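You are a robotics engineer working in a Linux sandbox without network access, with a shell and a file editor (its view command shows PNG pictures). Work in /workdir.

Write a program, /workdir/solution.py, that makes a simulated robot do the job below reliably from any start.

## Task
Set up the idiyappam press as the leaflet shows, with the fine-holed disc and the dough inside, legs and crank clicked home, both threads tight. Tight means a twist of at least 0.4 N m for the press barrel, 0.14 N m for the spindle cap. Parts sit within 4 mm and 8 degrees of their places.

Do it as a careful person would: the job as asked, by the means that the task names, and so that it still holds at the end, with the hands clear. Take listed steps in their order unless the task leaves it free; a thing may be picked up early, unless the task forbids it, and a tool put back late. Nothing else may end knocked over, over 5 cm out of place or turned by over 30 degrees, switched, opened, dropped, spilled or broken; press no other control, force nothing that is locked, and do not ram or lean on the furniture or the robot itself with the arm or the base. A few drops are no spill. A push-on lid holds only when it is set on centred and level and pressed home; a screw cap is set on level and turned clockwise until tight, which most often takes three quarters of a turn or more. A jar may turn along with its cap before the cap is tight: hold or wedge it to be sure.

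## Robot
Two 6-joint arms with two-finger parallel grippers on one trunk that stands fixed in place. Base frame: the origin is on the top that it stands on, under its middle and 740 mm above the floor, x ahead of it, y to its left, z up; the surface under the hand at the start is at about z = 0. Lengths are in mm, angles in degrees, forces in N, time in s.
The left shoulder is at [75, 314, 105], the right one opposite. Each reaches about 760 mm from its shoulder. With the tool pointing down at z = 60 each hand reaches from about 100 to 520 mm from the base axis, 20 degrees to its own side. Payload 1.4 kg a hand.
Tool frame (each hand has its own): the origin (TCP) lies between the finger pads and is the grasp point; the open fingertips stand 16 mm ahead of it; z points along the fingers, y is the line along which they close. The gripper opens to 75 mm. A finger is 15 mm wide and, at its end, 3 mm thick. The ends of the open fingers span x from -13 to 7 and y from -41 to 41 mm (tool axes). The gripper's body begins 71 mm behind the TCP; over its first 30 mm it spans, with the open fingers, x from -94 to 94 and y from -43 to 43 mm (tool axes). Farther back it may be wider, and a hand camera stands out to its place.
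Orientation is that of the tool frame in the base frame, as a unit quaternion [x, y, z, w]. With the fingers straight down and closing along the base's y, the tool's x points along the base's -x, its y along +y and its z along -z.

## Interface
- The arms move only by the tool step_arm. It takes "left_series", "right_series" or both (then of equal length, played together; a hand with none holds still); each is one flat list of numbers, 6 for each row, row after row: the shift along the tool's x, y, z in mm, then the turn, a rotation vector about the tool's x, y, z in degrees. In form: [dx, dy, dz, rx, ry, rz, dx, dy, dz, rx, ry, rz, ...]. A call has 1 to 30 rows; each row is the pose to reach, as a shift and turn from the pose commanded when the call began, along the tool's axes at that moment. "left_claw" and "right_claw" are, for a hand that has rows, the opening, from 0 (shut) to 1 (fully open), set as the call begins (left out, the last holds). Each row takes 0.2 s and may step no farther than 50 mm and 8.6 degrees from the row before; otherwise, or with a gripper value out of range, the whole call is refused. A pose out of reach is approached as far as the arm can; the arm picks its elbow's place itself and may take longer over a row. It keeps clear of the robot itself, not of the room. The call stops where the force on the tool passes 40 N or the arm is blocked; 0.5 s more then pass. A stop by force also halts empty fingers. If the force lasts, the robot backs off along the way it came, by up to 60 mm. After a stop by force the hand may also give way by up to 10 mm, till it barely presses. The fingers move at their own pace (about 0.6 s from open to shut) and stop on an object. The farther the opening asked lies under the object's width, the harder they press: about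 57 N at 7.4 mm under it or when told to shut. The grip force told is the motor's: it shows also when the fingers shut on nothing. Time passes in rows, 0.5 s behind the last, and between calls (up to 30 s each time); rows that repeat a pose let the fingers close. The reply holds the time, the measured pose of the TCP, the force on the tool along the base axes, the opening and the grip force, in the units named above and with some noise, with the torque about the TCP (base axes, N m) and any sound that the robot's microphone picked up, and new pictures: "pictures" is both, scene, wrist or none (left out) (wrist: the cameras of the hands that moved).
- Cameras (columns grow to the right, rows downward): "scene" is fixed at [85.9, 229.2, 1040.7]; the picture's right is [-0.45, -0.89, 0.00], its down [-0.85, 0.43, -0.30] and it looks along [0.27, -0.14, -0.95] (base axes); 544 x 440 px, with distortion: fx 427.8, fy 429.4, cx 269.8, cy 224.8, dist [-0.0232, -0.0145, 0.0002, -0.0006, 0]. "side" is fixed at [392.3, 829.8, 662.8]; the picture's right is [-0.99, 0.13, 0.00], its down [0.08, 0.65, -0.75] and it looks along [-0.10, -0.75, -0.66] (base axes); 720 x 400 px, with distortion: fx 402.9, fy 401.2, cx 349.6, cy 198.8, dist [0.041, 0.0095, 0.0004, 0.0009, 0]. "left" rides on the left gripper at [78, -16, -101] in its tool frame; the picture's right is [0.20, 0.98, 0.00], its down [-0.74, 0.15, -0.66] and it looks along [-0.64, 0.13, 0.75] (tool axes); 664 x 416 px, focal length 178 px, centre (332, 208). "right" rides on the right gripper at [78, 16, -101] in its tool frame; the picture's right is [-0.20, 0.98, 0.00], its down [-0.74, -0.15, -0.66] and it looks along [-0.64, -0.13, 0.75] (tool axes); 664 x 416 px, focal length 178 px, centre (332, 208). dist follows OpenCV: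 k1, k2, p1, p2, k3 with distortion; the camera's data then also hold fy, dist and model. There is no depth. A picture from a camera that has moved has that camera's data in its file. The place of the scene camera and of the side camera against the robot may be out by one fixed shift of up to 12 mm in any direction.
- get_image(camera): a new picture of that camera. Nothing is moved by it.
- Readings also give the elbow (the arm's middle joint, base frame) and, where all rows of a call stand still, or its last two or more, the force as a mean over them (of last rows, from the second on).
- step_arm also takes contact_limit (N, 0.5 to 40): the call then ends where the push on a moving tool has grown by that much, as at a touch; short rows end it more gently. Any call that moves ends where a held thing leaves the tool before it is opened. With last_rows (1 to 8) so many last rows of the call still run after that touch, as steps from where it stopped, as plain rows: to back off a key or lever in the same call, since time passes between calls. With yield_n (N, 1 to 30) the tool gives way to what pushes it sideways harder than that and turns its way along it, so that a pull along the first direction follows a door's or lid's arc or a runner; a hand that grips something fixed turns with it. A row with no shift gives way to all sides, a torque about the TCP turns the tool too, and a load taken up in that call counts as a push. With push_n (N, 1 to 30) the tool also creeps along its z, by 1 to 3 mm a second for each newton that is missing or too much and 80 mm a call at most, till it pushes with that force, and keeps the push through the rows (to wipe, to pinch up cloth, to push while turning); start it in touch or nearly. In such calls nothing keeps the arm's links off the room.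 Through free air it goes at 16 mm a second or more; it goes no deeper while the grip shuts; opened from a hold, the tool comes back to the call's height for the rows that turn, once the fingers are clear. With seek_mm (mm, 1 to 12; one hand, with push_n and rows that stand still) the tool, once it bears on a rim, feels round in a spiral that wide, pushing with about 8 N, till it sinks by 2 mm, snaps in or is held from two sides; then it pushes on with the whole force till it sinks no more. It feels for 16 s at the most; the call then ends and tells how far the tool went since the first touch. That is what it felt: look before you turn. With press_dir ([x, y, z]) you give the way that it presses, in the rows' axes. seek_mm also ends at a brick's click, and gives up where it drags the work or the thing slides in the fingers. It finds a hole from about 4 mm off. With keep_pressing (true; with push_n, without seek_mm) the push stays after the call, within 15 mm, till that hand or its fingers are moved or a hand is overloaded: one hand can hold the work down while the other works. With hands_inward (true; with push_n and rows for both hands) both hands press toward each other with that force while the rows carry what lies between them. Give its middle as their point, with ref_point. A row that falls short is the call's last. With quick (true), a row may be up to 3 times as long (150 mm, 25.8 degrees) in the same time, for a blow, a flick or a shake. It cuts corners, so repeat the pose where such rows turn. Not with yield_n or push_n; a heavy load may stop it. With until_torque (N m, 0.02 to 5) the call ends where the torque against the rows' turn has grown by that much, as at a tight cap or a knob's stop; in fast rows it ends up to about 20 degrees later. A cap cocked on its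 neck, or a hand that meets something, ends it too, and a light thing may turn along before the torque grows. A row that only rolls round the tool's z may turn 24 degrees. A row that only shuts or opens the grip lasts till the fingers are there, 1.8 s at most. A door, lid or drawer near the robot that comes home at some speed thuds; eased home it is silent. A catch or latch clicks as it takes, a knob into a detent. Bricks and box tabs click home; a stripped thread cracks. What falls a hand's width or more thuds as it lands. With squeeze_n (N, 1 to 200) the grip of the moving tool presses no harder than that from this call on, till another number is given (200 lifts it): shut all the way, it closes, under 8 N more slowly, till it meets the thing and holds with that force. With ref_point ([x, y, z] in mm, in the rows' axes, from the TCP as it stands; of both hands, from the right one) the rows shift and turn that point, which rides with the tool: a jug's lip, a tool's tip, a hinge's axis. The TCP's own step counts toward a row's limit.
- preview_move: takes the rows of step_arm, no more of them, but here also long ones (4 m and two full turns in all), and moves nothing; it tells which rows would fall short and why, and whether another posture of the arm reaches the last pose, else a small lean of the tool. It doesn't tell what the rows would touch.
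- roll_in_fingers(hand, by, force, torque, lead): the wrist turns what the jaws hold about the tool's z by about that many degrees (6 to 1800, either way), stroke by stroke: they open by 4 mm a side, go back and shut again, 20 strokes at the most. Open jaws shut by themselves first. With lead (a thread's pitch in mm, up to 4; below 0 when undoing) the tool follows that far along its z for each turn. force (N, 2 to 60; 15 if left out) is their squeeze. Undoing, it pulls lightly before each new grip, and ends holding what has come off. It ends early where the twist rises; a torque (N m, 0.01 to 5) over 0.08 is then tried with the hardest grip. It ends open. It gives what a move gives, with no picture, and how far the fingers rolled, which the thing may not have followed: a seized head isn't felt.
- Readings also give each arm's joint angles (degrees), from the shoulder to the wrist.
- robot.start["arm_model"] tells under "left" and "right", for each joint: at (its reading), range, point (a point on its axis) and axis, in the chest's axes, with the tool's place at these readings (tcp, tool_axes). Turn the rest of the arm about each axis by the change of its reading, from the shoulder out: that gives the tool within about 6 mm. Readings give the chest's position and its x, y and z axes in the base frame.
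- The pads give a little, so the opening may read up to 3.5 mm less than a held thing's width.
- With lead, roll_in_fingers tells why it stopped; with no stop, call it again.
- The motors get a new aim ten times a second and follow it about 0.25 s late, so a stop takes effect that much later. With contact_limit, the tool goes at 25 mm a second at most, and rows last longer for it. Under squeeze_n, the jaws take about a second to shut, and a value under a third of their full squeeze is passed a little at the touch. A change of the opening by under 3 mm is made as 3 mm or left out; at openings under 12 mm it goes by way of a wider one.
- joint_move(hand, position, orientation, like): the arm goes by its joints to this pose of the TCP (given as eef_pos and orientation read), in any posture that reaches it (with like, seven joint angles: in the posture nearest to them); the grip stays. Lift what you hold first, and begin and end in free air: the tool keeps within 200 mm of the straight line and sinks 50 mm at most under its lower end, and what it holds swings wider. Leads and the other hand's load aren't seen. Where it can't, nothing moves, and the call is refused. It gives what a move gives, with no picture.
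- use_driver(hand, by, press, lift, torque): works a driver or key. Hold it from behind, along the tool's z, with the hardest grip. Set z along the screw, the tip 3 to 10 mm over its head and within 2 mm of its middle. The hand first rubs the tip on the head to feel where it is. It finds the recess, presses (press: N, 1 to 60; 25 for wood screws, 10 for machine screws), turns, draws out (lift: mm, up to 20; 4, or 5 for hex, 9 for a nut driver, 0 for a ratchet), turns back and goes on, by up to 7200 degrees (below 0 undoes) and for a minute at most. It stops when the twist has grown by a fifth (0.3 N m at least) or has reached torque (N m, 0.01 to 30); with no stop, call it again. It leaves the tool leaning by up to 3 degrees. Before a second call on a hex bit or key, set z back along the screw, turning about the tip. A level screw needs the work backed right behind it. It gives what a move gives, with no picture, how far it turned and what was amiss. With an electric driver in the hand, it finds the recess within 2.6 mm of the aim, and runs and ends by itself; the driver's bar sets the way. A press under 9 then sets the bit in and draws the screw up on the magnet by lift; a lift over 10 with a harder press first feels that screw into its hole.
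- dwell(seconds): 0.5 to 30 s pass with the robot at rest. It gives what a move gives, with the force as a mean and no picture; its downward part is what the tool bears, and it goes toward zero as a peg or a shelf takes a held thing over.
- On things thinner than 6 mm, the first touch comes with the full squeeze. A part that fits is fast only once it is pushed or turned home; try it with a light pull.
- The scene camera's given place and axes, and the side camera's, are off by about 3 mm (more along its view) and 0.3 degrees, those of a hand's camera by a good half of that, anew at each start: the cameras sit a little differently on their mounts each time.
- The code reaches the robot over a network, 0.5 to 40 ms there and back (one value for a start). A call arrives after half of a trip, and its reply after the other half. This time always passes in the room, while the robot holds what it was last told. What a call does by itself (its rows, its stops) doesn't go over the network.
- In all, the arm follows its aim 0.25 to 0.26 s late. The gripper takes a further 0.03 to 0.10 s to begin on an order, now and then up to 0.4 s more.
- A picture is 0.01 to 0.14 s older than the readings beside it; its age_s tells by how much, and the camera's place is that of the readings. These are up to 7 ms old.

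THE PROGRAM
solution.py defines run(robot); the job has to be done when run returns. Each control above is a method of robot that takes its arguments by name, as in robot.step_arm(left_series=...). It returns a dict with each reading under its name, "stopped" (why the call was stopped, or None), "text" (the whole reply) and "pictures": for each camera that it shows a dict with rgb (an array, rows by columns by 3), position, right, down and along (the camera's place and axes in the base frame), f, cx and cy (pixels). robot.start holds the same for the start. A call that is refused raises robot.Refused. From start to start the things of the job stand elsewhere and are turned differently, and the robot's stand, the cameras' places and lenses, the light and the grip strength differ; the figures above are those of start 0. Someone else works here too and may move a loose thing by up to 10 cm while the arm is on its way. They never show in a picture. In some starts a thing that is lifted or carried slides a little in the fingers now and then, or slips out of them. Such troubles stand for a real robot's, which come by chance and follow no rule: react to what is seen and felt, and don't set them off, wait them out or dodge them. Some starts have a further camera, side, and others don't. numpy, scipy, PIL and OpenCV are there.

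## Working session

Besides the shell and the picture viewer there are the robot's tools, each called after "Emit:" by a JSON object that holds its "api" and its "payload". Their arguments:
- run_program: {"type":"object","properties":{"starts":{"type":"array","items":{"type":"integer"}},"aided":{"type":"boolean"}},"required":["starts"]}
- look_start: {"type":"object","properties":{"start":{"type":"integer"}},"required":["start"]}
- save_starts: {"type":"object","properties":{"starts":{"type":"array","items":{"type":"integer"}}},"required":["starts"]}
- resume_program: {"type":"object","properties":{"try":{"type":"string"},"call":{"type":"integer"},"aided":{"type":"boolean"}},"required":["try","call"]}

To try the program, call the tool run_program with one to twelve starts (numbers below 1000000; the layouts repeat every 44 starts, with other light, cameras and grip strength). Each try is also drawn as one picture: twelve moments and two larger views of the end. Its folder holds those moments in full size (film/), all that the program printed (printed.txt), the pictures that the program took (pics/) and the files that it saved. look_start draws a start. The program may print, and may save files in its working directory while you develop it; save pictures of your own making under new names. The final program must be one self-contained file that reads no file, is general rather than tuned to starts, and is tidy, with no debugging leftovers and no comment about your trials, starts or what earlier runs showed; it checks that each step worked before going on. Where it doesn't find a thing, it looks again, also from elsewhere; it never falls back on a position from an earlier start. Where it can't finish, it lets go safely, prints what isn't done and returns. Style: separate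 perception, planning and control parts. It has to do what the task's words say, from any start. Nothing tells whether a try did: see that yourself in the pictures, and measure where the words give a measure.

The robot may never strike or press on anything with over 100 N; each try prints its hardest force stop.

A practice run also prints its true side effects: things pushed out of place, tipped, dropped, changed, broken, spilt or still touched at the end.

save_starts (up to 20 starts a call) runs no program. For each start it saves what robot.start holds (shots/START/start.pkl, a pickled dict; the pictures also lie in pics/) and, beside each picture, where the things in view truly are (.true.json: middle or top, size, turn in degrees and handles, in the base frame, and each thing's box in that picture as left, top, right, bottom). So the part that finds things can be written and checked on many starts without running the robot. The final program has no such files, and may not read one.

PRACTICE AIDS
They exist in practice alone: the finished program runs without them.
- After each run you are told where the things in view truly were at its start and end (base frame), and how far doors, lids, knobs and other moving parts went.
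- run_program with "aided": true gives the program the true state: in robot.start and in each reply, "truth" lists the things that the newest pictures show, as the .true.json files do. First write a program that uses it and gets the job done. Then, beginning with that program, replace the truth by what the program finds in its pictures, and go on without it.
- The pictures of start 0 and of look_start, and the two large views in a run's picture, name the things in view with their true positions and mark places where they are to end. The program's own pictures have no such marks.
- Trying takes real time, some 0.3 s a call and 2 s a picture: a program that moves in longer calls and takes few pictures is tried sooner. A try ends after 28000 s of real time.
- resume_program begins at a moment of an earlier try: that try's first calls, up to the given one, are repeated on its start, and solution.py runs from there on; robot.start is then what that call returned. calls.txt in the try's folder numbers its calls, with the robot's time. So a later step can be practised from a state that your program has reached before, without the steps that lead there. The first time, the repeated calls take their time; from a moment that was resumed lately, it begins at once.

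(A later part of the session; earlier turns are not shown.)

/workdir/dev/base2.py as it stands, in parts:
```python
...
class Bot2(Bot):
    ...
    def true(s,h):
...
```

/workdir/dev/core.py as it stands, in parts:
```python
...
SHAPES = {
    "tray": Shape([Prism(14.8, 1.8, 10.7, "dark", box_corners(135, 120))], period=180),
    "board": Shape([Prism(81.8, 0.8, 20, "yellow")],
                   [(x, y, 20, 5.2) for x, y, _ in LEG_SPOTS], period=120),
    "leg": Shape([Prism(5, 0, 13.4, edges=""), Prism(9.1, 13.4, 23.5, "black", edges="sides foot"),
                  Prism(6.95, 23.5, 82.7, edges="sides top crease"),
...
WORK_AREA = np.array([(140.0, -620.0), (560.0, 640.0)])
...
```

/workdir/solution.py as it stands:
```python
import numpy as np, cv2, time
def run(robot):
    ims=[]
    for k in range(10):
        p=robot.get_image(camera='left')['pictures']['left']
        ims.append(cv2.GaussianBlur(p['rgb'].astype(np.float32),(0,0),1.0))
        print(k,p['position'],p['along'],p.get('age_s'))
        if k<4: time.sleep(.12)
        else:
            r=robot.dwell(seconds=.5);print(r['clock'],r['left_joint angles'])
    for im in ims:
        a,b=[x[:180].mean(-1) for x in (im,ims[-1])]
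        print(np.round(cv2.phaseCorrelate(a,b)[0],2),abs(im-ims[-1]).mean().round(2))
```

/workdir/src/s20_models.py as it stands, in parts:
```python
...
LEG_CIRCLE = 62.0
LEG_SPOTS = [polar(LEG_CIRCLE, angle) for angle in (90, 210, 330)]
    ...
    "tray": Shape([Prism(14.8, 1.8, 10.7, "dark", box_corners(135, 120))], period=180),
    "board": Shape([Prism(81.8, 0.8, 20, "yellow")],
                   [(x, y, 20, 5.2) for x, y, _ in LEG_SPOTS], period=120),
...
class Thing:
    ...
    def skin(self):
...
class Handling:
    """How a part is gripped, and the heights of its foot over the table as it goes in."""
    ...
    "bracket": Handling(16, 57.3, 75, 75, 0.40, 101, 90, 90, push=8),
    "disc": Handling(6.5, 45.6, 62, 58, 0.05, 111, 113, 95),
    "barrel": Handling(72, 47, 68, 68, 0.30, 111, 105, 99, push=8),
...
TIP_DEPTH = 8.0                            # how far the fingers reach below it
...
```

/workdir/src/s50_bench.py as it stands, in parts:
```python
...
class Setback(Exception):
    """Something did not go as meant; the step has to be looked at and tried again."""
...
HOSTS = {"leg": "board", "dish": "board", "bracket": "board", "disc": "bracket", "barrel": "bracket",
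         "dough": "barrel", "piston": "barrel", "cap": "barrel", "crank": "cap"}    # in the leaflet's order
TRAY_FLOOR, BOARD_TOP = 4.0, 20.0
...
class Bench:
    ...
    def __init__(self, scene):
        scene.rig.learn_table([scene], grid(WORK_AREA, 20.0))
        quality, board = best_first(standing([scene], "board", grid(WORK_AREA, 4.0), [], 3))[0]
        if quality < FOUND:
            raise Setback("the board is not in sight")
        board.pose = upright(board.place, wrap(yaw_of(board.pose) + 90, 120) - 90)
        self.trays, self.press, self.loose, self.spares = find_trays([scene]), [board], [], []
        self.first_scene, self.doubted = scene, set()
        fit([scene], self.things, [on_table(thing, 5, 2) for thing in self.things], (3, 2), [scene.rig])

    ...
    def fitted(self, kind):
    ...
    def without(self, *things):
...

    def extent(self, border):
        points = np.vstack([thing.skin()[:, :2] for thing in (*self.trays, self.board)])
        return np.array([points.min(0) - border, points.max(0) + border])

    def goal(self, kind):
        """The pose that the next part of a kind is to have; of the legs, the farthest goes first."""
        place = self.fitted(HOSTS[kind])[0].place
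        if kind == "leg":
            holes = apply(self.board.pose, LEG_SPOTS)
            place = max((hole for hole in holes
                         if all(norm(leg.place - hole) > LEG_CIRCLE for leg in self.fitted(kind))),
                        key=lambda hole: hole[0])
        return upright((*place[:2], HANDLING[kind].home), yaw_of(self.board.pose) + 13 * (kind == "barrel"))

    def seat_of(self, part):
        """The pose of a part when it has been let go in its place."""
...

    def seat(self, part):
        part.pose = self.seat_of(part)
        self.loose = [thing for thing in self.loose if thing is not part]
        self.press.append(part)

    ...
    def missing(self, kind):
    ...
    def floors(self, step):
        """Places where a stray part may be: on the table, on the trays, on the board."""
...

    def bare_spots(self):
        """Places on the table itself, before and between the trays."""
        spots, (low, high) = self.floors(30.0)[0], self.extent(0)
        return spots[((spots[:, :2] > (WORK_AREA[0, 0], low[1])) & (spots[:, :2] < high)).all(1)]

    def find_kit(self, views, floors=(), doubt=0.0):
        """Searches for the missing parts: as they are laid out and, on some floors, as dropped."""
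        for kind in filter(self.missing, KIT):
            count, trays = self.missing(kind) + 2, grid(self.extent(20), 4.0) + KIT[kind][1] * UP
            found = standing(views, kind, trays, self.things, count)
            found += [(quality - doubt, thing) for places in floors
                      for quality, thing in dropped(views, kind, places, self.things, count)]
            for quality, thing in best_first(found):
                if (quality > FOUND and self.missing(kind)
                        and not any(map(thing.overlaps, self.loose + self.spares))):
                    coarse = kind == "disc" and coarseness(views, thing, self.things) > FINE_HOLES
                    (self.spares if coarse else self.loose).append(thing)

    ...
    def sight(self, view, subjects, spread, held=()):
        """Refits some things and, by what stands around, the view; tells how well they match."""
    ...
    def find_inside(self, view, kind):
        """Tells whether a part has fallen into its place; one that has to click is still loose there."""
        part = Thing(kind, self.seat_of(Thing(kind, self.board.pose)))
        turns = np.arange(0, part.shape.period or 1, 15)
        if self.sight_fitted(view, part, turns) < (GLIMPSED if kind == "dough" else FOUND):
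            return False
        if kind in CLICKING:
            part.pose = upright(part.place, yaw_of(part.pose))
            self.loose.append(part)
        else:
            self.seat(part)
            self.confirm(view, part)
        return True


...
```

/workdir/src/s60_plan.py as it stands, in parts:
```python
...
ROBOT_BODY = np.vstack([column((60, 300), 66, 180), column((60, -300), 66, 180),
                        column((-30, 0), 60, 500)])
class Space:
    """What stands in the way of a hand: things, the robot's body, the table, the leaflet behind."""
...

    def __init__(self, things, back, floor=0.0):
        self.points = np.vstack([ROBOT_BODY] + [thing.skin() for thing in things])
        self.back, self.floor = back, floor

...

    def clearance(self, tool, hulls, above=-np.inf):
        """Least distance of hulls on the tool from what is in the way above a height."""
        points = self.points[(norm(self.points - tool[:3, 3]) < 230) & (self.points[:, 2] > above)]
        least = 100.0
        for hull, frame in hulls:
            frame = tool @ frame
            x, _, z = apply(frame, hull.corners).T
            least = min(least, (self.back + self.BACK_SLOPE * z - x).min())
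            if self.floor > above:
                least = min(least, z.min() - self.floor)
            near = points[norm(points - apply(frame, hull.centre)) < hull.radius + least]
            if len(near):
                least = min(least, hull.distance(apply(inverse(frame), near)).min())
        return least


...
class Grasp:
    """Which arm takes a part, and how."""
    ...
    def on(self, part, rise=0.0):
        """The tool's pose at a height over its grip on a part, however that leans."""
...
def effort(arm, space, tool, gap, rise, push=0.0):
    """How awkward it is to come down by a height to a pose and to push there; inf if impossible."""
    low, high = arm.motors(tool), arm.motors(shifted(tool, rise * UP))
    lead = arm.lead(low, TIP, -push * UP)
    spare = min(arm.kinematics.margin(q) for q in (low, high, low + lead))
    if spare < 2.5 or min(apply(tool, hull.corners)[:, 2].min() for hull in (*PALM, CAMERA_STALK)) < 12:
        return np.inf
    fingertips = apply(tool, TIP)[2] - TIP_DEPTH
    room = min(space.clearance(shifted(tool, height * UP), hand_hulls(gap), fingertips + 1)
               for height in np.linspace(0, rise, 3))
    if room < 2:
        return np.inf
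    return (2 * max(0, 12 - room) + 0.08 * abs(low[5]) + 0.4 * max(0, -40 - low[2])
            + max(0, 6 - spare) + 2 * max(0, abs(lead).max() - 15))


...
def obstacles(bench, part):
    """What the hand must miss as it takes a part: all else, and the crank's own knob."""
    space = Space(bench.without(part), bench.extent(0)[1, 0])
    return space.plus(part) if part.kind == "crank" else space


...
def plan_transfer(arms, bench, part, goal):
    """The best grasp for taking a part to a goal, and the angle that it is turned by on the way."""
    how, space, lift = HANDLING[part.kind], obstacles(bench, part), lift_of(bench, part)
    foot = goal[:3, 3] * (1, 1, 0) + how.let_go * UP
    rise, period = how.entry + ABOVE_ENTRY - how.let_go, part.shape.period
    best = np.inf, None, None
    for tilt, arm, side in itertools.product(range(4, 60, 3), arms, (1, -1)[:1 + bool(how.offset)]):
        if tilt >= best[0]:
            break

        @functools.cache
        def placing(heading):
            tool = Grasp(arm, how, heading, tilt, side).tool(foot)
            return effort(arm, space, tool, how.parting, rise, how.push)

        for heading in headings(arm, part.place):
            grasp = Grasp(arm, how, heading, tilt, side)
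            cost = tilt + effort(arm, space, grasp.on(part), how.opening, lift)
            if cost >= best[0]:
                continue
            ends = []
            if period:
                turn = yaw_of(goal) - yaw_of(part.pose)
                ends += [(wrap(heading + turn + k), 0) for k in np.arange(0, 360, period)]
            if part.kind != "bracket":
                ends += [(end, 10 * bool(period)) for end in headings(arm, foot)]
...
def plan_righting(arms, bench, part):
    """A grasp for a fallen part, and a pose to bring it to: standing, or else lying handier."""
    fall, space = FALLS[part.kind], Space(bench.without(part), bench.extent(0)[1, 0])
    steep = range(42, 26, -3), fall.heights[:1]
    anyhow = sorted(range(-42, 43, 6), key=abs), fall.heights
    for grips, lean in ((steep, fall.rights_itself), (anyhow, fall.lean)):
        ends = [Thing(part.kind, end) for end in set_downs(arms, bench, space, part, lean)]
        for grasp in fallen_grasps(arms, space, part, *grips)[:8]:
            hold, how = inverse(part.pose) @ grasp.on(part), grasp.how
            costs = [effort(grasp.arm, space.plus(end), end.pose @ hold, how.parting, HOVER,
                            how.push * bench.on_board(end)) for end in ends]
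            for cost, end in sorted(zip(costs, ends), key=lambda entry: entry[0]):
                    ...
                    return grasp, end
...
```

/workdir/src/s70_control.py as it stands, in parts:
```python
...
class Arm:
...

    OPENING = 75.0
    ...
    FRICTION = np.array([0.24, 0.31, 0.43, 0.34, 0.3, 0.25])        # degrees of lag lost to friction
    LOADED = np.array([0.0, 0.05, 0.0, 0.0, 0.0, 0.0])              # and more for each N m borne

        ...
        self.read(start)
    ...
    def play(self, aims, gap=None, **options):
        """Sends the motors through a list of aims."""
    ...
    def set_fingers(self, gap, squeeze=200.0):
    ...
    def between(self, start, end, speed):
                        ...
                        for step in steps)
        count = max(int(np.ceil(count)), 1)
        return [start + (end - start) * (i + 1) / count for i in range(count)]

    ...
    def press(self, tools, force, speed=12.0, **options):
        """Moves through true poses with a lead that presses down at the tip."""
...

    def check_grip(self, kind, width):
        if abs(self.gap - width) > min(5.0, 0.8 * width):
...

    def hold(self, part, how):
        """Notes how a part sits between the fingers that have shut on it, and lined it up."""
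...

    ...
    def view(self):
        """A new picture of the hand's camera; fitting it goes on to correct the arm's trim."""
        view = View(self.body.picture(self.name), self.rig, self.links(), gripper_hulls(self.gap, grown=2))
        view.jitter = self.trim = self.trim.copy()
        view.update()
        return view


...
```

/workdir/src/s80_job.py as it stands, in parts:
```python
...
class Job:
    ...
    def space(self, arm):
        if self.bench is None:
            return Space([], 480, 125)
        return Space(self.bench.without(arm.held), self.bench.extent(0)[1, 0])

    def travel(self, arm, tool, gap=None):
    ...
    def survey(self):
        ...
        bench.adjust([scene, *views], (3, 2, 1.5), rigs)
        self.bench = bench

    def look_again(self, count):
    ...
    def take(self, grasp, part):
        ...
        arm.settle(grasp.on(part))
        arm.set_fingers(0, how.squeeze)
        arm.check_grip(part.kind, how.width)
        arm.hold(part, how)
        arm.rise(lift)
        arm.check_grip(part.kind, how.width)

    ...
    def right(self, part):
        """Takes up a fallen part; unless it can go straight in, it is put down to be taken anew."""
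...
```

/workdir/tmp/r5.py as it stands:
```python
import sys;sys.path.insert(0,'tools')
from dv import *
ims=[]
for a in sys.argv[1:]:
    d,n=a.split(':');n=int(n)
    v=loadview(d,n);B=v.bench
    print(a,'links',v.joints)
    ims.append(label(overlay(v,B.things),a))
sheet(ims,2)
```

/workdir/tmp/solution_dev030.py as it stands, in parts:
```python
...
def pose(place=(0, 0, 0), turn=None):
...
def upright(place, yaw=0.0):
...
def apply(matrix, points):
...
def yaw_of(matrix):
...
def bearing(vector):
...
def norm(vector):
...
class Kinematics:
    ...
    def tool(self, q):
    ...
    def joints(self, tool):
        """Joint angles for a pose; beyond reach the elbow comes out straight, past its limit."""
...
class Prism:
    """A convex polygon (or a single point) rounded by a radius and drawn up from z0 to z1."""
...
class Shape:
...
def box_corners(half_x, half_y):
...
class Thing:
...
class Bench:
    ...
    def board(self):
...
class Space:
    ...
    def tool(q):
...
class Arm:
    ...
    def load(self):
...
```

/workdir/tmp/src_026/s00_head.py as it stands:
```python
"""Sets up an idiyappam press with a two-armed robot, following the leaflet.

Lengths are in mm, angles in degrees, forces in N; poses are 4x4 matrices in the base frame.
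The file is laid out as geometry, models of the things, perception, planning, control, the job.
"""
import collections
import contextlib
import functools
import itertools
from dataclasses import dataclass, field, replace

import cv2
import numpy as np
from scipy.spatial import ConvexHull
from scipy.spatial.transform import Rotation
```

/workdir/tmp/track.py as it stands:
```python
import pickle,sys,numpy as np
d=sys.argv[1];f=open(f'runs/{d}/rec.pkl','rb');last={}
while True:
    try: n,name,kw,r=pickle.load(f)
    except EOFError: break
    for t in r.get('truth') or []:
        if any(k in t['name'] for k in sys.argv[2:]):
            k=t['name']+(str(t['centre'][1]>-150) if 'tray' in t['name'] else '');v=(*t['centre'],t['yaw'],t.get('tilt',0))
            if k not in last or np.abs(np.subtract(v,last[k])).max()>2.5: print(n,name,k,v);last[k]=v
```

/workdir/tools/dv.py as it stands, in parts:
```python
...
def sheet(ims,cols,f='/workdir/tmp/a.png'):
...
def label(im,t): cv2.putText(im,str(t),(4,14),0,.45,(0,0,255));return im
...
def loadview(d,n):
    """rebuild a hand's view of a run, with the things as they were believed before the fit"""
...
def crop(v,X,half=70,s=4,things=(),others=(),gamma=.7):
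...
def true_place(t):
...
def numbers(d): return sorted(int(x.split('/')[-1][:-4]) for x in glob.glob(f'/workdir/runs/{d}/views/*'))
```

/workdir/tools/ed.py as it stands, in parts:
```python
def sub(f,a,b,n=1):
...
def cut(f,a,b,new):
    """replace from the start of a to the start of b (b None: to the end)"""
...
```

View /workdir/tmp/a.png

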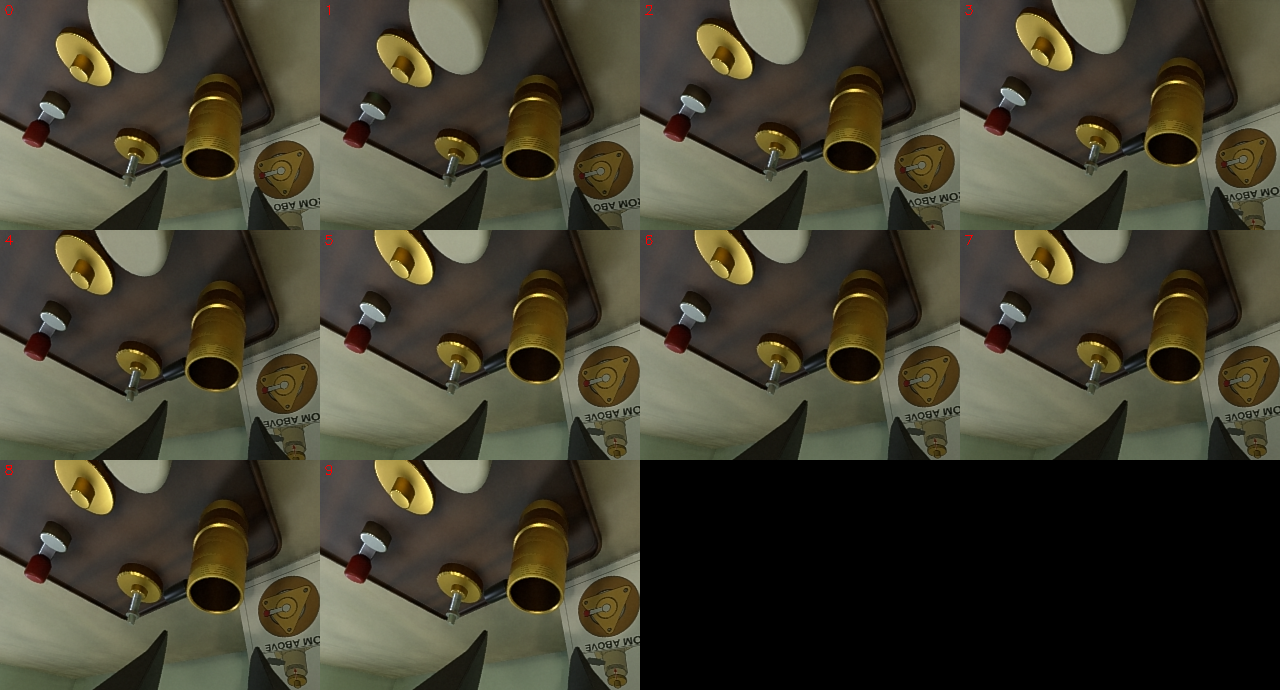

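```bash
cd /workdir && export OMP_NUM_THREADS=1 && grep -n "SETBACK\|STEP" runs/030_start142/out.txt | head -24; L=$(grep -n "STEP 5 disc" runs/030_start142/out.txt | head -1 | cut -d: -f1); sed -n "$L,+16p" runs/030_start142/out.txt | cut -c1-220; python tmp/track.py 030_start142 fine-holed | head -20
```

```text
44:  47  === STEP 0 leg clock 79.7 cpu 45.21
74:  72  === STEP 1 leg clock 142.9 cpu 47.31
105:  98  === STEP 2 leg clock 179.1 cpu 49.08
135: 123  === STEP 3 dish clock 211.6 cpu 50.87
175: 159  === STEP 4 bracket clock 254.7 cpu 53.93
189: 174  !!! SETBACK dropped on purpose
210: 203  === STEP 4 bracket clock 338.4 cpu 76.1
236: 225  === STEP 5 disc clock 385.8 cpu 79.3
246: 235  !!! SETBACK stopped in row 4 (right hand): the held thing left the tool; the commanded pose is now the measured one
268: 267  === STEP 5 disc clock 458.4 cpu 94.05
280: 278  !!! SETBACK the fingers do not hold the disc
303: 313  === STEP 5 disc clock 542.7 cpu 104.32
315: 324  !!! SETBACK the fingers do not hold the disc
340: 363  === STEP 5 disc clock 627.8 cpu 115.24
352: 374  !!! SETBACK the fingers do not hold the disc
371: 401  === STEP 5 disc clock 698.8 cpu 123.11
383: 412  !!! SETBACK the fingers do not hold the disc
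404: 443  === STEP 5 disc clock 772.3 cpu 132.16
416: 454  !!! SETBACK the fingers do not hold the disc
439: 489  === STEP 5 disc clock 851.4 cpu 142.7
451: 500  !!! SETBACK the fingers do not hold the disc
476: 539  === STEP 5 disc clock 937.3 cpu 154.2
488: 550  !!! SETBACK the fingers do not hold the disc
 225  === STEP 5 disc clock 385.8 cpu 79.3
 226  travel right [ 242.3 -377.1   65.5] -23 4 gap 61.6
 227  sight_part 0.84 disc@[ 242.3 -377.1   14.1] err[-1.7  7.9  0.1] yaw-0.0 tilt 0.0/0 trim [ 1.2  0.7 -0.2 -1.3 -0.1 -0.7]
 228  approach z 42.59 miss [-0.6  1.1 -0.8] [ 0.2 -0.1  0.1] F [0.9 0.  2.1] gap 61.6
 229  approach z 30.59 miss [-0.1 -0.5  0.3] [ 0.3  0.  -0.2] F [-0.7  1.1  1.3] gap 61.6
 230  sight_part 0.8 disc@[ 242.5 -377.2   13.9] err[-1.5  7.8 -0.1] yaw-0.0 tilt 0.0/0 trim [ 0.2  2.3 -1.1 -0.9 -0.6 -1.2]
 231  approach z 25.37 miss [-0.8 -0.2  1. ] [ 0.4  0.2 -0.3] F [-0.3 -1.2  1.5] gap 61.6
 232  approach z 20.37 miss [-0.9  0.5  0.3] [ 0.5  0.3 -0.1] F [-0.3 -1.3  1.4] gap 61.6
 233  fingers 0 -> 45.8
 235  > ['stopped in row 4 (right hand): the held thing left the tool; the commanded pose is now the measured one']
 235  !!! SETBACK stopped in row 4 (right hand): the held thing left the tool; the commanded pose is now the measured one
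 236  press 0.0 hd -6.74 lag -0.0 miss [ 0. -0.  0.] z 103.57 F [-0.2 -0.2  0.2] M 0.04 gap 0.0
 237  fingers 15.0 -> 15.0
 240  travel right [ 114.6 -545.1  234. ] -81 23 gap 15.0
 240  LOOK AGAIN 6
 241  travel left [332.3 315.2 165. ] -68 28 gap 75.0
 243  travel left [314.2 172.5 165. ] -27 6 gap 75.0
1 joint_move fine-holed disc (244.0, -385.0, 16.0, -97.0, 0)
234 step_arm fine-holed disc (243.0, -385.0, 57.0, -97.0, 1)
235 step_arm fine-holed disc (276.0, -360.0, 6.0, -88.0, 0)
454 step_arm fine-holed disc (279.0, -357.0, 6.0, -88.0, 0)
```

```bash
cd /workdir && export OMP_NUM_THREADS=1 && sed -n "268,281p" runs/030_start142/out.txt | cut -c1-220; grep -B8 -A3 "left the tool" runs/030_start97/out.txt | cut -c1-200 | head -16;  grep -A14 "STEP 5 disc" runs/030_start97/out.txt | tail -15 | cut -c1-200; python tmp/track.py 030_start97 fine-holed | head; cat > tmp/r8.py <<'EOF'
import sys;sys.path.insert(0,'tools')
from dv import *
ims=[]
for a in sys.argv[1:]:
    d,n,k=a.split(':');n=int(n)
    v=loadview(d,n);B=v.bench;t=min([t for t in B.things if t.kind==k],key=lambda t:norm(t.place-v.tool[:3,3]))
    ims.append(label(crop(v,t.place,80,3,[t]),a))
sheet(ims,3)
EOF
python tmp/r8.py 030_start142:230:disc 030_start142:269:disc 030_start142:273:disc 2>&1 | tail -3; ls runs/030_start142/views | sort -n | awk '$1+0>265 && $1+0<285' | tr '\n' ' '
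```

```text
 267  === STEP 5 disc clock 458.4 cpu 94.05
 268  travel right [ 274.4 -351.8   55.5] -44 4 gap 61.6
 269  sight_part 0.84 disc@[ 274.5 -351.9    4.1] err[-1.5  8.1  0.1] yaw0.0 tilt 0.0/0 trim [-2.1  1.5 -0.4 -1.  -0.5 -2.4]
 270  approach z 32.59 miss [ 0.6 -0.1 -0.4] [ 0.5 -0.2  0. ] F [0.4 1.5 1.1] gap 61.6
 271  approach z 20.59 miss [-0.2 -0.3  1.2] [ 0.5 -0.2 -0.1] F [-0.3  1.8  2.5] gap 61.6
 272  sight_part 0.83 disc@[ 274.5 -352.     3.9] err[-1.5  8.  -0.1] yaw-0.0 tilt 0.0/0 trim [-0.1  2.6 -1.4 -0.6 -0.9 -1.4]
 273  approach z 15.38 miss [0.5 0.9 6.1] [ 0.4 -0.1  0.2] F [ 1.8 -2.1  8.6] gap 61.6
 274  approach z 10.38 miss [ 0.4  0.6 10.8] [ 0.4 -0.1  0.1] F [ 4.8  0.8 14.3] gap 61.5
 275  approach z 10.38 miss [ 0.3  0.5 10.7] [ 0.4 -0.1 -0. ] F [ 4.5  0.1 14.3] gap 61.5
 276  approach z 10.38 miss [ 0.3  0.5 10.7] [ 0.4 -0.1 -0. ] F [ 4.3  1.2 14.1] gap 61.5
 277  approach z 10.38 miss [ 0.3  0.5 10.7] [ 0.4 -0.1 -0. ] F [ 3.5  1.2 15.2] gap 61.5
 278  fingers 0 -> 0.0
 278  !!! SETBACK the fingers do not hold the disc
 279  press 0.0 hd -44.05 lag 0.15 miss [-1.  -0.4  0.8] z 21.6 F [-2.5 -0.3  1.3] M -0.01 gap 0.0
 187  travel right [ 241.8 -369.1   65.5] -21 4 gap 62.1
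 188  sight_part 0.82 disc@[ 241.8 -369.2   14.1] err[-15.2  -0.2   0.1] yaw0.0 tilt 0.0/0 trim [ 0.2  2.5 -0.8 -2.  -1.2 -1.3]
 189  approach z 42.58 miss [0.5 1.2 2. ] [ 0.1 -0.6 -0.1] F [ 2.5 -0.5  0.9] gap 62.1
 190  approach z 30.58 miss [-0.4  0.  -0.5] [ 0.2 -0.1 -0.5] F [0.7 0.7 1.3] gap 62.1
 191  sight_part 0.79 disc@[ 242.1 -369.2   13.8] err[-14.9  -0.2  -0.2] yaw0.0 tilt 0.0/0 trim [-0.3  3.7 -1.4 -2.5 -1.1 -1.6]
 192  approach z 25.28 miss [-0.1  0.6 -0.2] [ 0.3 -0.1 -0.3] F [-1.3 -1.9  2.3] gap 62.1
 193  approach z 20.28 miss [-0.7  0.5 -0.6] [ 0.2 -0.1 -0.3] F [ 0.2 -0.1  2. ] gap 62.1
 194  fingers 0 -> 45.6
 195  > ['stopped in row 5 (right hand): the held thing left the tool; the commanded pose is now the measured one']
 195  !!! SETBACK stopped in row 5 (right hand): the held thing left the tool; the commanded pose is now the measured one
 196  press 0.0 hd -20.92 lag -0.07 miss [ 0.   0.1 -0. ] z 61.27 F [-0.6  0.5  0.3] M 0.0 gap 0.0
 197  fingers 15.0 -> 15.1
 200  travel right [  94.8 -542.7  229.3] -76 21 gap 15.1
 227  === STEP 5 disc clock 370.4 cpu 65.83
 228  travel right [ 239.4 -368.1   65.3] -21 4 gap 62.1
 229  sight_part 0.82 disc@[ 239.4 -368.1   13.8] err[-14.6  -0.1  -0.2] yaw-0.0 tilt 0.0/0 trim [ 0.3  3.2 -1.  -2.4 -0.3  1. ]
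 230  approach z 42.35 miss [0.2 1.  1.1] [ 0.5 -0.1  0. ] F [-2.4 -0.2  0.8] gap 62.1
 231  approach z 30.35 miss [ 0.8 -0.8 -0.6] [ 0.5 -0.1 -0.5] F [1.7 0.8 0.8] gap 62.1
 232  sight_part 0.79 disc@[ 239.6 -368.1   13.6] err[-14.4  -0.1  -0.4] yaw-0.0 tilt 0.0/0 trim [ 0.3  4.8 -1.6 -2.8 -0.7  0.4]
 233  approach z 25.07 miss [ 0.3 -0.1 -0.1] [ 0.2 -0.1 -0.5] F [-1.7 -1.9  1.5] gap 62.1
 234  approach z 20.07 miss [-0.2  1.3  0.3] [ 0.1 -0.1 -0.2] F [-2.  -0.7  1.9] gap 62.1
 235  fingers 0 -> 45.6
 237  travel right [ 297.1 -114.9  132.5] 38 4 gap 45.6
 238  sight_held 0.72 [ 0.1 -0.  -0.6] [-0.3  0.3 -0. ] 0.76 [ 0.7  0.3 -1.4] [ 0.1 -0.1 -0.2]
 238  sight_press 0.61 board@[ 297.5 -114.2   -0. ] err[-13.5  -0.2  -0. ] yaw-0.3 tilt 0.0/0 | bracket@[ 297.6 -114.3   90. ] err[-14.   0.   0.] yaw-0.4 tilt 0.0/0 trim [ 2.   0.8  0.3 -2.4  1.3  1.
 238  TRUE-taken [-0.4 -0.2  0.4] tilt 1 0.82 TRUE-grip [-0.5 -0.1  1. ] 0.4
 239  approach z 121.0 miss [ 0.5 -0.2  0.4] [-0.  -0.1 -0.5] F [3.8 3.8 1.9] gap 45.6
 240  approach z 116.0 miss [ 0.9 -0.2  1.4] [-0.1 -0.1 -0.5] F [3.6 2.2 0.3] gap 45.6
1 joint_move fine-holed disc (257.0, -369.0, 16.0, -98.0, 0)
195 step_arm fine-holed disc (254.0, -368.0, 16.0, -98.0, 0)
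236 step_arm fine-holed disc (251.0, -366.0, 57.0, -98.0, 1)
237 step_arm fine-holed disc (313.0, -115.0, 132.0, -40.0, 1)
239 step_arm fine-holed disc (311.0, -115.0, 124.0, -40.0, 0)
240 step_arm fine-holed disc (311.0, -115.0, 120.0, -40.0, 0)
242 step_arm fine-holed disc (311.0, -115.0, 116.0, -40.0, 0)
244 step_arm fine-holed disc (311.0, -115.0, 97.0, -39.0, 0)
425 step_arm fine-holed disc (310.0, -115.0, 97.0, -43.0, 0)
    s=pickle.load(open(f'/workdir/runs/{d}/views/{n}.pkl','rb'))
                  ~~~~^^^^^^^^^^^^^^^^^^^^^^^^^^^^^^^^^^^^^^^^^
FileNotFoundError: [Errno 2] No such file or directory: '/workdir/runs/030_start142/views/273.pkl'
269.pkl 272.pkl 284.pkl 
```

```bash
cd /workdir && export OMP_NUM_THREADS=1 && python tmp/r5.py 030_start142:230 030_start142:269 030_start142:272 030_start142:125 2>&1 | tail -3 || true; python tmp/r5.py 030_start142:227 030_start142:269 030_start142:272 030_start142:58
```

```text
030_start142:269 links [-17.33  -3.71  31.09  59.33   2.54  21.81]
030_start142:272 links [-17.74  -0.95  37.63  50.61   2.51  21.67]
030_start142:125 links [ 5.74 -9.8  35.58 52.71  7.61  0.31]
030_start142:227 links [-22.5   -7.72  33.34  61.72   1.06  -4.64]
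030_start142:269 links [-17.33  -3.71  31.09  59.33   2.54  21.81]
030_start142:272 links [-17.74  -0.95  37.63  50.61   2.51  21.67]
030_start142:58 links [-53.66  47.36 -47.49  58.93  -0.09   0.89]
```

View /workdir/tmp/a.png

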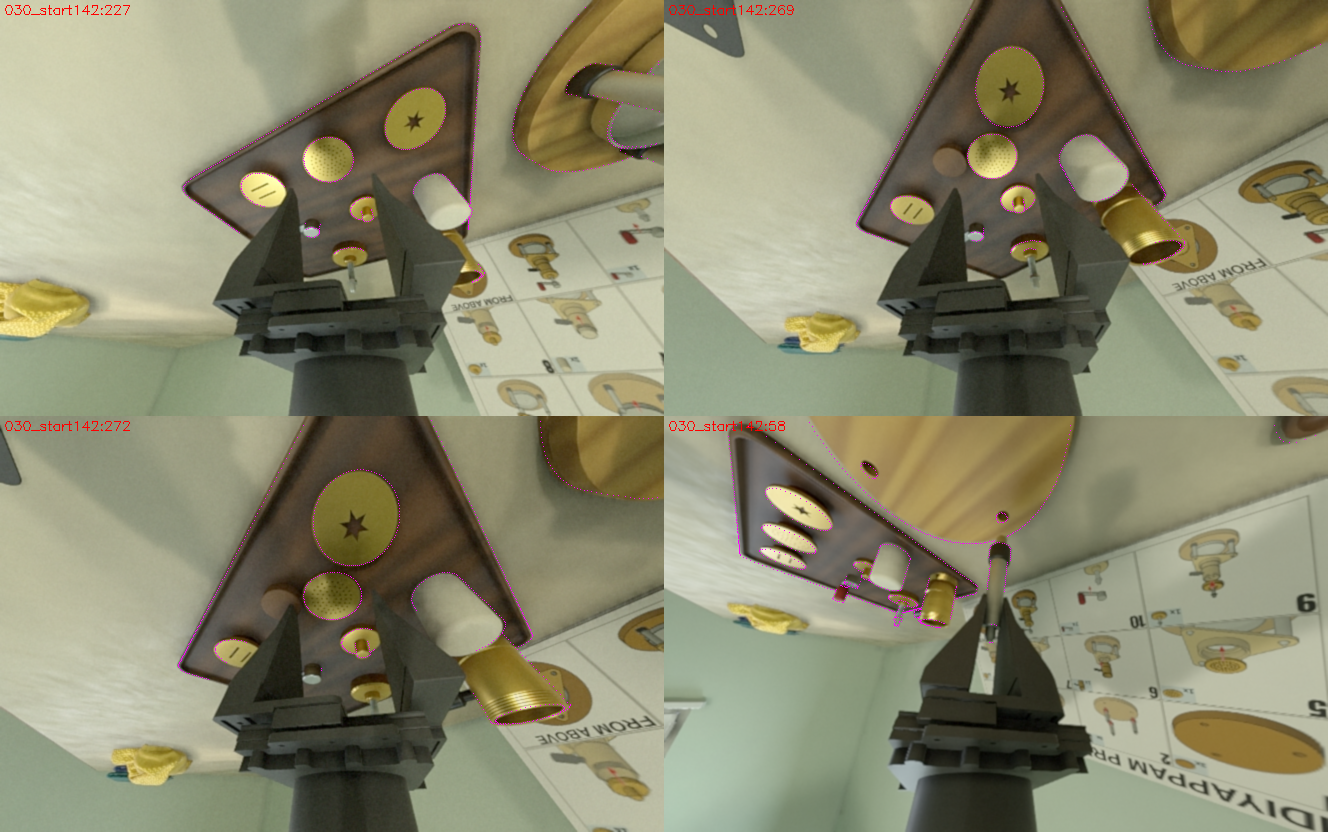

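```bash
cd /workdir && export OMP_NUM_THREADS=1 && cat > tmp/r9.py <<'EOF'
import glob,re,collections,numpy as np
S=collections.defaultdict(list);drops=[]
for f in sorted(glob.glob('runs/0[2-3]*/out.txt')):
    kind=None;first=True
    for l in open(f):
        m=re.search(r'=== STEP \d+ (\w+)',l)
        if m: kind=m[1];first=True
        m=re.search(r'TRUE-taken \[(.*?)\] tilt (\d+)',l)
        if m and first: S[kind].append((*map(float,m[1].split()),float(m[2])));first=False
        if 'SETBACK' in l and ('left the tool' in l or 'do not hold' in l or 'does not show in the fingers' in l) and '142' not in f: drops.append((f[5:-8],kind,l.split()[0],l[20:60].strip()))
for k,v in S.items():
    v=np.array(v);print(k,len(v),'z slides',np.sort(v[:,2])[:9],'xy',np.sort(np.hypot(v[:,0],v[:,1]))[::-1][:5].round(1),'tilt',np.sort(v[:,3])[::-1][:5])
for d in drops: print(d)
EOF
python tmp/r9.py
```

```text
set 166 z slides [-5.9 -5.5 -5.2 -3.4 -3.3 -3.2 -2.9 -2.8 -2.7] xy [4.6 4.3 3.8 3.7 2.9] tilt [5. 4. 3. 3. 2.]
leg 72 z slides [-3.3 -2.8 -2.8 -1.9 -1.7 -1.7 -1.6 -1.4 -1.2] xy [2.5 1.6 1.5 1.5 1.4] tilt [7. 4. 3. 2. 2.]
dish 22 z slides [-8.  -3.1 -2.6 -2.2 -2.2 -2.1 -2.1 -2.  -2. ] xy [3.2 3.2 2.7 2.5 2.3] tilt [3. 2. 2. 2. 2.]
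bracket 21 z slides [-9.3 -4.  -3.9 -3.8 -2.1 -2.  -1.9 -1.7 -1.7] xy [1.3 1.2 1.  1.  1. ] tilt [7. 3. 2. 1. 1.]
disc 19 z slides [-1.4 -1.  -0.8 -0.7 -0.7 -0.4 -0.2 -0.2 -0.1] xy [3.  1.4 1.3 1.2 1.2] tilt [1. 1. 1. 1. 1.]
barrel 19 z slides [-4.2 -1.7 -1.6 -1.5 -1.5 -1.4 -1.4 -1.2 -1.2] xy [2.5 2.1 1.7 1.4 1.2] tilt [3. 1. 1. 1. 1.]
dough 14 z slides [-8.3 -3.8 -1.2 -1.1 -0.9 -0.8 -0.5 -0.3 -0.2] xy [1.8 1.8 1.7 1.7 1.6] tilt [1. 1. 1. 1. 1.]
piston 14 z slides [-3.  -1.3 -1.2 -1.1 -0.8 -0.8 -0.6 -0.6 -0.6] xy [1.9 1.1 0.9 0.8 0.8] tilt [1. 1. 1. 1. 1.]
cap 13 z slides [-2.6 -1.7 -1.5 -1.5 -1.5 -1.2 -1.  -1.  -1. ] xy [1.5 1.4 1.1 0.9 0.8] tilt [1. 1. 1. 1. 1.]
crank 12 z slides [-3.5 -1.6 -1.5 -1.4 -1.3 -1.3 -1.2 -1.  -0.9] xy [2.6 2.  2.  1.3 1.1] tilt [3. 2. 1. 1. 1.]
('021_start1', 'set', '86', 'opped in row 5 (left hand): the held thi')
('021_start2', 'set', '119', 'e leg does not show in the fingers')
('022_start4', 'set', '59', 'e leg does not show in the fingers')
('023_start0', 'set', '192', 'opped in row 15 (left hand): the held th')
('023_start4', 'set', '397', 'e dough does not show in the fingers')
('023_start8', 'set', '232', 'e fingers do not hold the disc')
('023_start9', 'set', '143', 'e fingers do not hold the dish')
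('024_start16', 'set', '420', 'opped in row 6 (right hand): the held th')
('024_start17', 'set', '84', 'opped in row 5 (left hand): the held thi')
('025_start47', 'dough', '391', 'opped in row 12 (right hand): the held t')
('026_start50', 'barrel', '219', 'opped in row 6 (left hand): the held thi')
('030_start144', 'leg', '342', 'e leg does not show in the fingers')
('030_start97', 'disc', '195', 'opped in row 5 (right hand): the held th')
```

```bash
cd /workdir && export OMP_NUM_THREADS=1 && cat tools/ed.py tools/build.py tmp/c1.py; grep -n -A3 "dark tray" shots/0/*/000_scene.true.json 2>/dev/null | head -0; python - <<'EOF'
import json,glob
f=glob.glob('/workdir/shots/0/**/*side*.true.json',recursive=True)[0]
T=json.load(open(f));T=T if isinstance(T,list) else list(T.values())[0]
for t in T:
    if any(k in t['name'] for k in('tray','leg','disc')): print(t)
EOF
```

```text
def sub(f,a,b,n=1):
    f='/workdir/'+f
    s=open(f).read();assert s.count(a)>=1,(f,a);open(f,'w').write(s.replace(a,b) if n==0 else s.replace(a,b,n))
def cut(f,a,b,new):
    """replace from the start of a to the start of b (b None: to the end)"""
    f='/workdir/'+f
    s=open(f).read();i=s.index(a);j=len(s) if b is None else s.index(b,i+1);open(f,'w').write(s[:i]+new+s[j:])
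import glob,sys
src='\n\n'.join(open(f).read() for f in sorted(glob.glob('/workdir/src/s*.py')))
open('/workdir/dev/core.py','w').write(src)
if len(sys.argv)>1:
    extra='' if sys.argv[1]=='final' else ''.join('\n\n'+open(f).read() for f in sys.argv[1:])
    open('/workdir/solution.py','w').write(src+extra)
import sys;sys.path.insert(0,'tools')
from dv import *
import core,os
def first_survey(d):
    num=lambda x:int(x.split('/')[-1].split('_')[0].split('.')[0])
    P=[x for x in sorted([x for h in('left','right') for x in glob.glob(f"/workdir/runs/{d}/pics/*_{h}.png")],key=num) if num(x)>0]
    N=numbers(d);V={'left':[],'right':[]};rigs={}
    for n,f in list(zip(N,P))[:20]:
        s=pickle.load(open(f'/workdir/runs/{d}/views/{n}.pkl','rb'));assert s['arm'] in f
        pic=dict(rgb=cv2.imread(f)[:,:,::-1],f=s['f'][0],fy=s['f'][1],cx=s['c'][0]+.5,cy=s['c'][1]+.5,dist=s['dist'])
        rig=rigs.setdefault(s['arm'],Rig(s['mount'],KIN[s['arm']]))
        V[s['arm']].append(View(pic,rig,s['links'],gripper_hulls(s['gap'],2)));T=s['truth']
    f=[x for x in sorted(glob.glob(f'/workdir/runs/{d}/pics/*_scene.png'),key=num) if num(x)>0][0]
    pic=json.load(open(f[:-3]+'json'));pic['rgb']=cv2.imread(f)[:,:,::-1]
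    return View(pic,Rig(camera_pose(pic))),V,rigs
if __name__=='__main__':
    scene,V,rigs=first_survey(sys.argv[1])
    b=Bench(scene);print([(t.kind,t.place,round(yaw_of(t.pose),1),round(match([scene],t),2)) for t in b.things],scene.rig.errors[6:12])
    om=core.match
    def m(v,t,o=()):
        r=om(v,t,o);print(round(r,2),end=' ');return r
    core.match=m
    for h in V:
        try: b.calibrate(rigs[h],V[h],scene)
        except Setback as e: print(e)
        print(h,rigs[h].errors)
    sheet([overlay(scene,b.things,1)]+[overlay(v,b.things) for v in V['right'][1:6]],2)Traceback (most recent call last):
  File "<stdin>", line 4, in <module>
TypeError: 'float' object is not iterable
```

```bash
cd /workdir && export OMP_NUM_THREADS=1 && cat > tmp/r10.py <<'EOF'
import sys;sys.path.insert(0,'tools')
from dv import *
SHAPES['rack']=Shape([Prism(1,4,16,None,box_corners(11,75),edges='top crease sides foot')])
SHAPES['stand']=Shape([Prism(15,4,14,None,edges='top crease sides foot')])
ims=[]
v0=loadview('030_start103',numbers('030_start103')[40]);v=loadview('030_start103',169)
legs=[t for t in pickle.load(open('runs/030_start103/rec.pkl','rb'))[3]['truth'] if t['name']=='press leg'];print(legs)
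B=v.bench;bt=[t for t in v.truth if t['name']=='round press board'][0];off=(B.board.place-true_place(bt))*(1,1,0)
c=np.mean([true_place(t) for t in legs],0)*(1,1,0)+off;r=Thing('rack',upright(c,bearing(true_place(legs[0])-true_place(legs[1]))+90))
ims.append(crop(v,c,90,4,[r]))
v=loadview('030_start142',272);r=Thing('stand',upright((242.5,-377.2,0)));ims.append(crop(v,r.place,90,4,[r]))
sheet(ims,2)
EOF
python tmp/r10.py
```

```text
[{'name': 'press leg', 'centre': [410.0, 592.0, 54.0], 'size': [19.0, 19.0, 94.0], 'yaw': -78.0, 'tilt': 0, 'foot_top_z': [7.0, 101.0]}, {'name': 'press leg', 'centre': [422.0, 538.0, 54.0], 'size': [19.0, 19.0, 94.0], 'yaw': -78.0, 'tilt': 0, 'foot_top_z': [7.0, 101.0]}, {'name': 'press leg', 'centre': [434.0, 484.0, 54.0], 'size': [19.0, 19.0, 94.0], 'yaw': -78.0, 'tilt': 0, 'foot_top_z': [7.0, 101.0]}]
```

View /workdir/tmp/a.png

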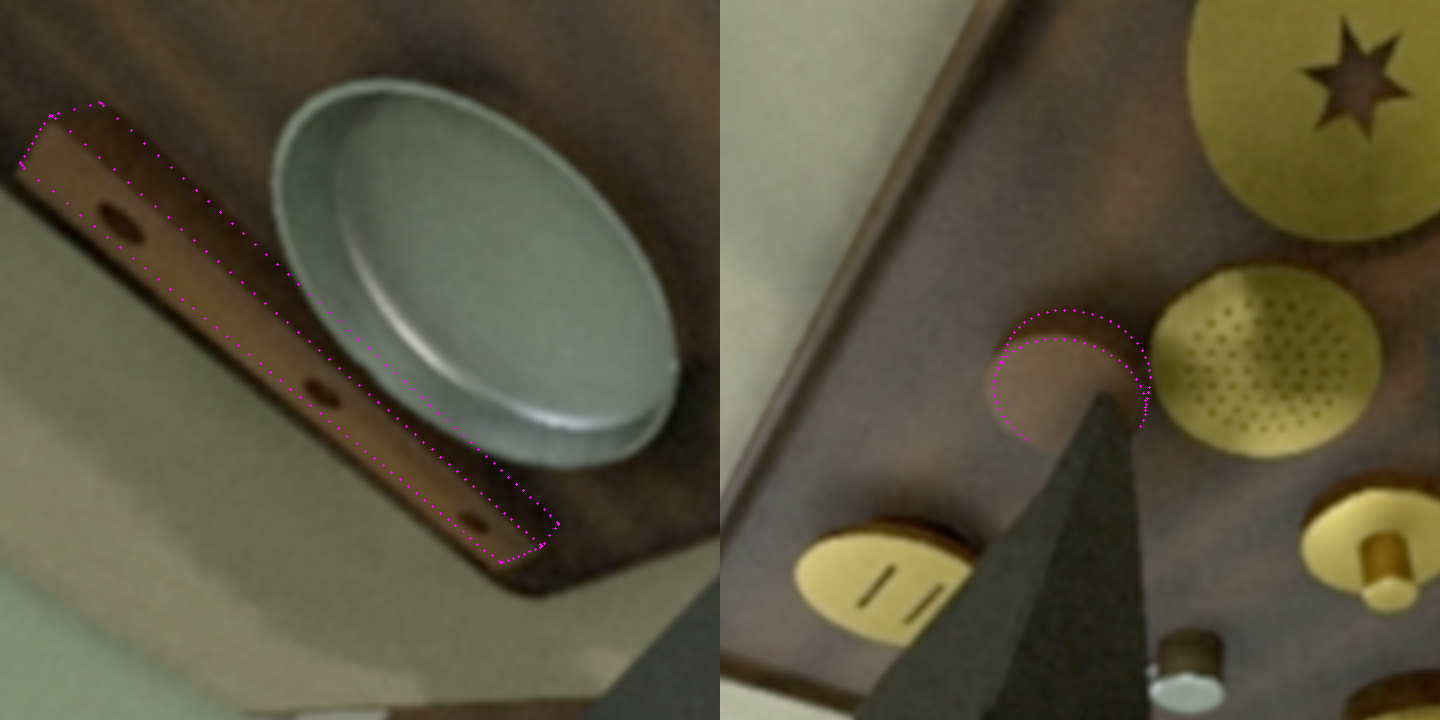

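```bash
cd /workdir && export OMP_NUM_THREADS=1 && cp -r src tmp/src_030 && cat > tmp/e31.py <<'EOF'
import sys;sys.path.insert(0,'tools')
from ed import *
M,B,P,C,J='src/s20_models.py','src/s50_bench.py','src/s60_plan.py','src/s70_control.py','src/s80_job.py'
sub(M,'''    "board": Shape(''','''    "leg stand": Shape([Prism(2, 0, 20, corners=box_corners(24, 10))]),
    "disc stand": Shape([Prism(16, 0, 14)]),
    "board": Shape(''')
sub(M,'Handling(6.5, 45.6, 62, 58, 0.05, 111, 113, 95)','Handling(1.5, 45.6, 62, 58, 0.05, 116, 118, 95)')
# bench
sub(B,'''        self.first_scene, self.doubted = scene, set()
''','''        self.holes = sorted(LEG_SPOTS, key=lambda spot: -apply(board.pose, spot)[0])
        self.first_scene = scene
        self.stands = []                   # the wooden blocks on which the legs and the discs are laid out
        self.doubted = set()               # things that were once thought to have been moved
        self.misses = []                   # poses in which the fingers shut on nothing
''')
sub(B,'''            holes = apply(self.board.pose, LEG_SPOTS)
            place = max((hole for hole in holes
                         if all(norm(leg.place - hole) > LEG_CIRCLE for leg in self.fitted(kind))),
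                        key=lambda hole: hole[0])
''','''            place = next(hole for hole in apply(self.board.pose, self.holes)
                         if all(norm(leg.place - hole) > LEG_CIRCLE for leg in self.fitted(kind)))
''')
sub(B,'''    def extent(self, border):''','''    def on_stand(self, thing):
        return thing.place[2] > TRAY_FLOOR + 6 and any(norm((thing.place - stand.place)[:2]) < 10
                                                      for stand in self.stands)

    def extent(self, border):''')
sub(B,'''    def seat(self, part):''','''    def seated(self, kind):
        """A part of a kind as it would sit if it had fallen into its place."""
        return Thing(kind, self.seat_of(Thing(kind, self.board.pose)))

    def obstacles(self, *left_out):
        """All that stands on the table; a missing part may be sitting in the press."""
        unseen = [self.seated(kind) for kind, host in HOSTS.items() if self.missing(kind) and self.fitted(host)]
        return self.without(*left_out) + self.stands + unseen

    def seat(self, part):''')
sub(B,'part = Thing(kind, self.seat_of(Thing(kind, self.board.pose)))\n        turns','part = self.seated(kind)\n        turns')
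cut(B,'    def bare_spots(self):','    def find_kit(','''    def bare_spots(self):
        """Places on the table itself in the middle, where they are in plain sight."""
        spots, (left, right) = self.floors(30.0)[0], self.trays
        low, high = (WORK_AREA[0, 0], right.place[1]), (self.extent(0)[1, 0], left.place[1])
        return spots[((spots[:, :2] > low) & (spots[:, :2] < high)).all(1)]

    def note_stands(self):
        """Takes it that each leg and each disc lies on a stand, set square on its tray."""
        for thing in self.things:
            if f"{thing.kind} stand" in SHAPES:
                tray = min(self.trays, key=lambda tray: norm(tray.place - thing.place))
                self.stands.append(Thing(f"{thing.kind} stand", upright(thing.place * (1, 1, 0), yaw_of(tray.pose))))

''')
# planning
cut(P,'    def __init__(self, things, back, floor=0.0):','    def clearance(','''    def __init__(self, things, back, floor=0.0, misses=()):
        self.points = np.vstack([ROBOT_BODY] + [thing.skin() for thing in things])
        self.back, self.floor, self.misses = back, floor, misses

    @classmethod
    def around(cls, bench, *left_out):
        return cls(bench.obstacles(*left_out), bench.extent(0)[1, 0], misses=bench.misses)

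    def plus(self, thing):
        space = copy.copy(self)
        space.points = np.vstack([self.points, thing.skin()])
        return space

    def missed(self, tool):
        """How often the fingers have shut on nothing in much the same pose."""
        return sum(norm(tool[:3, 3] - miss[:3, 3]) < 15 and abs(tool[:3, 1] @ miss[:3, 1]) > 0.9
                   for miss in self.misses)

''')
sub('src/s00_head.py','import contextlib\n','import contextlib\nimport copy\n')
sub(P,'''+ max(0, 6 - spare) + 2 * max(0, abs(lead).max() - 15))''','''+ max(0, 6 - spare) + 2 * max(0, abs(lead).max() - 15) + 25 * space.missed(tool))''')
sub(P,'space = Space(bench.without(part), bench.extent(0)[1, 0])\n    return','space = Space.around(bench, part)\n    return')
sub(P,'FALLS[part.kind], Space(bench.without(part), bench.extent(0)[1, 0])','FALLS[part.kind], Space.around(bench, part)')
sub(P,'''    best = np.inf, None, None
    for tilt, arm, side''','''    shortfall = 0.0 if bench.on_stand(part) else max(TIP_DEPTH - 1.5 - how.height, 0.0)
    best = np.inf, None, None
    for tilt, arm, side''')
sub(P,'''            grasp = Grasp(arm, how, heading, tilt, side)
            cost = tilt + effort(arm, space, grasp.on(part), how.opening, lift)''','''            grasp = Grasp(arm, how, heading, tilt, side, shortfall)
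            cost = tilt + effort(arm, space, grasp.on(part), how.opening, lift)''')
# control
sub(C,'''    LOADED = np''','''    ELBOW_STEP = 4.0                                                # degrees in a row, at the most
    STRETCHED = -40.0                                               # elbow angle of an arm that settles slowly
    LOADED = np''')
sub(C,'''        count = max(int(np.ceil(count)), 1)''','''        count = int(np.ceil(max(count, abs(end - start)[2] / self.ELBOW_STEP, 1)))''')
sub(C,'''correct the arm's trim."""
''','''correct the arm's trim."""
        if self.joints[2] < self.STRETCHED:
            self.play([self.aim] * 4)
''')
cut(C,'    def check_grip(self','    def hold(self','''    def grips(self, width):
        return abs(self.gap - width) <= min(5.0, 0.8 * width)

    def check_grip(self, kind, width):
        if not self.grips(width):
            raise Setback(f"the fingers do not hold the {kind}")

''')
# job
sub(J,'''        if self.bench is None:
            return Space([], 480, 125)
        return Space(self.bench.without(arm.held), self.bench.extent(0)[1, 0])
''','''        return Space.around(self.bench, arm.held) if self.bench else Space([], 480, 125)
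''')
sub(J,'''        self.bench = bench
''','''        bench.note_stands()
        self.bench = bench
''')
sub(J,'''        arm.set_fingers(0, how.squeeze)
        arm.check_grip(part.kind, how.width)
''','''        arm.set_fingers(0, how.squeeze)
        if not arm.grips(how.width):
            self.bench.misses.append(grasp.on(part))
            raise Setback(f"the fingers miss the {part.kind}")
''')
EOF
python tmp/e31.py && python tools/build.py && python tmp/c1.py 030_start103; grep -n -m3 "SETBACK" runs/030_start103/out.txt
```

```text
[('tray', array([338.69, 459.38,  -0.  ]), np.float64(102.7), 0.57), ('tray', array([ 340.87, -122.58,    0.  ]), np.float64(82.9), 0.54), ('board', array([311.91, 150.98,  -0.  ]), np.float64(-88.9), 0.49)] [ 0.83 -2.84 -0.14 -0.12 -0.03  0.02]
0.67 0.46 0.34 0.67 0.46 0.34 0.67 0.46 0.34 0.67 0.46 0.34 0.67 0.46 0.34 0.67 0.46 0.34 0.67 0.46 0.34 0.67 0.46 0.34 0.67 0.46 0.34 0.67 0.46 0.34 0.67 0.46 0.34 a hand's pictures do not agree with the scene camera's
left [  0.69   0.05   0.97   3.84   0.12   1.67  -0.36  -2.58   1.18   0.14  -0.07  -0.03  21.51 -12.98   1.76  -0.15  -0.41   0.  ]
14:  26  !!! SETBACK a hand's pictures do not agree with the scene camera's
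172: 169  !!! SETBACK the dish is not where it was
282: 275  !!! SETBACK the barrel is not where it wasTraceback (most recent call last):
  File "/workdir/tmp/c1.py", line 24, in <module>
    try: b.calibrate(rigs[h],V[h],scene)
                     ~~~~^^^
KeyError: 'right'
```

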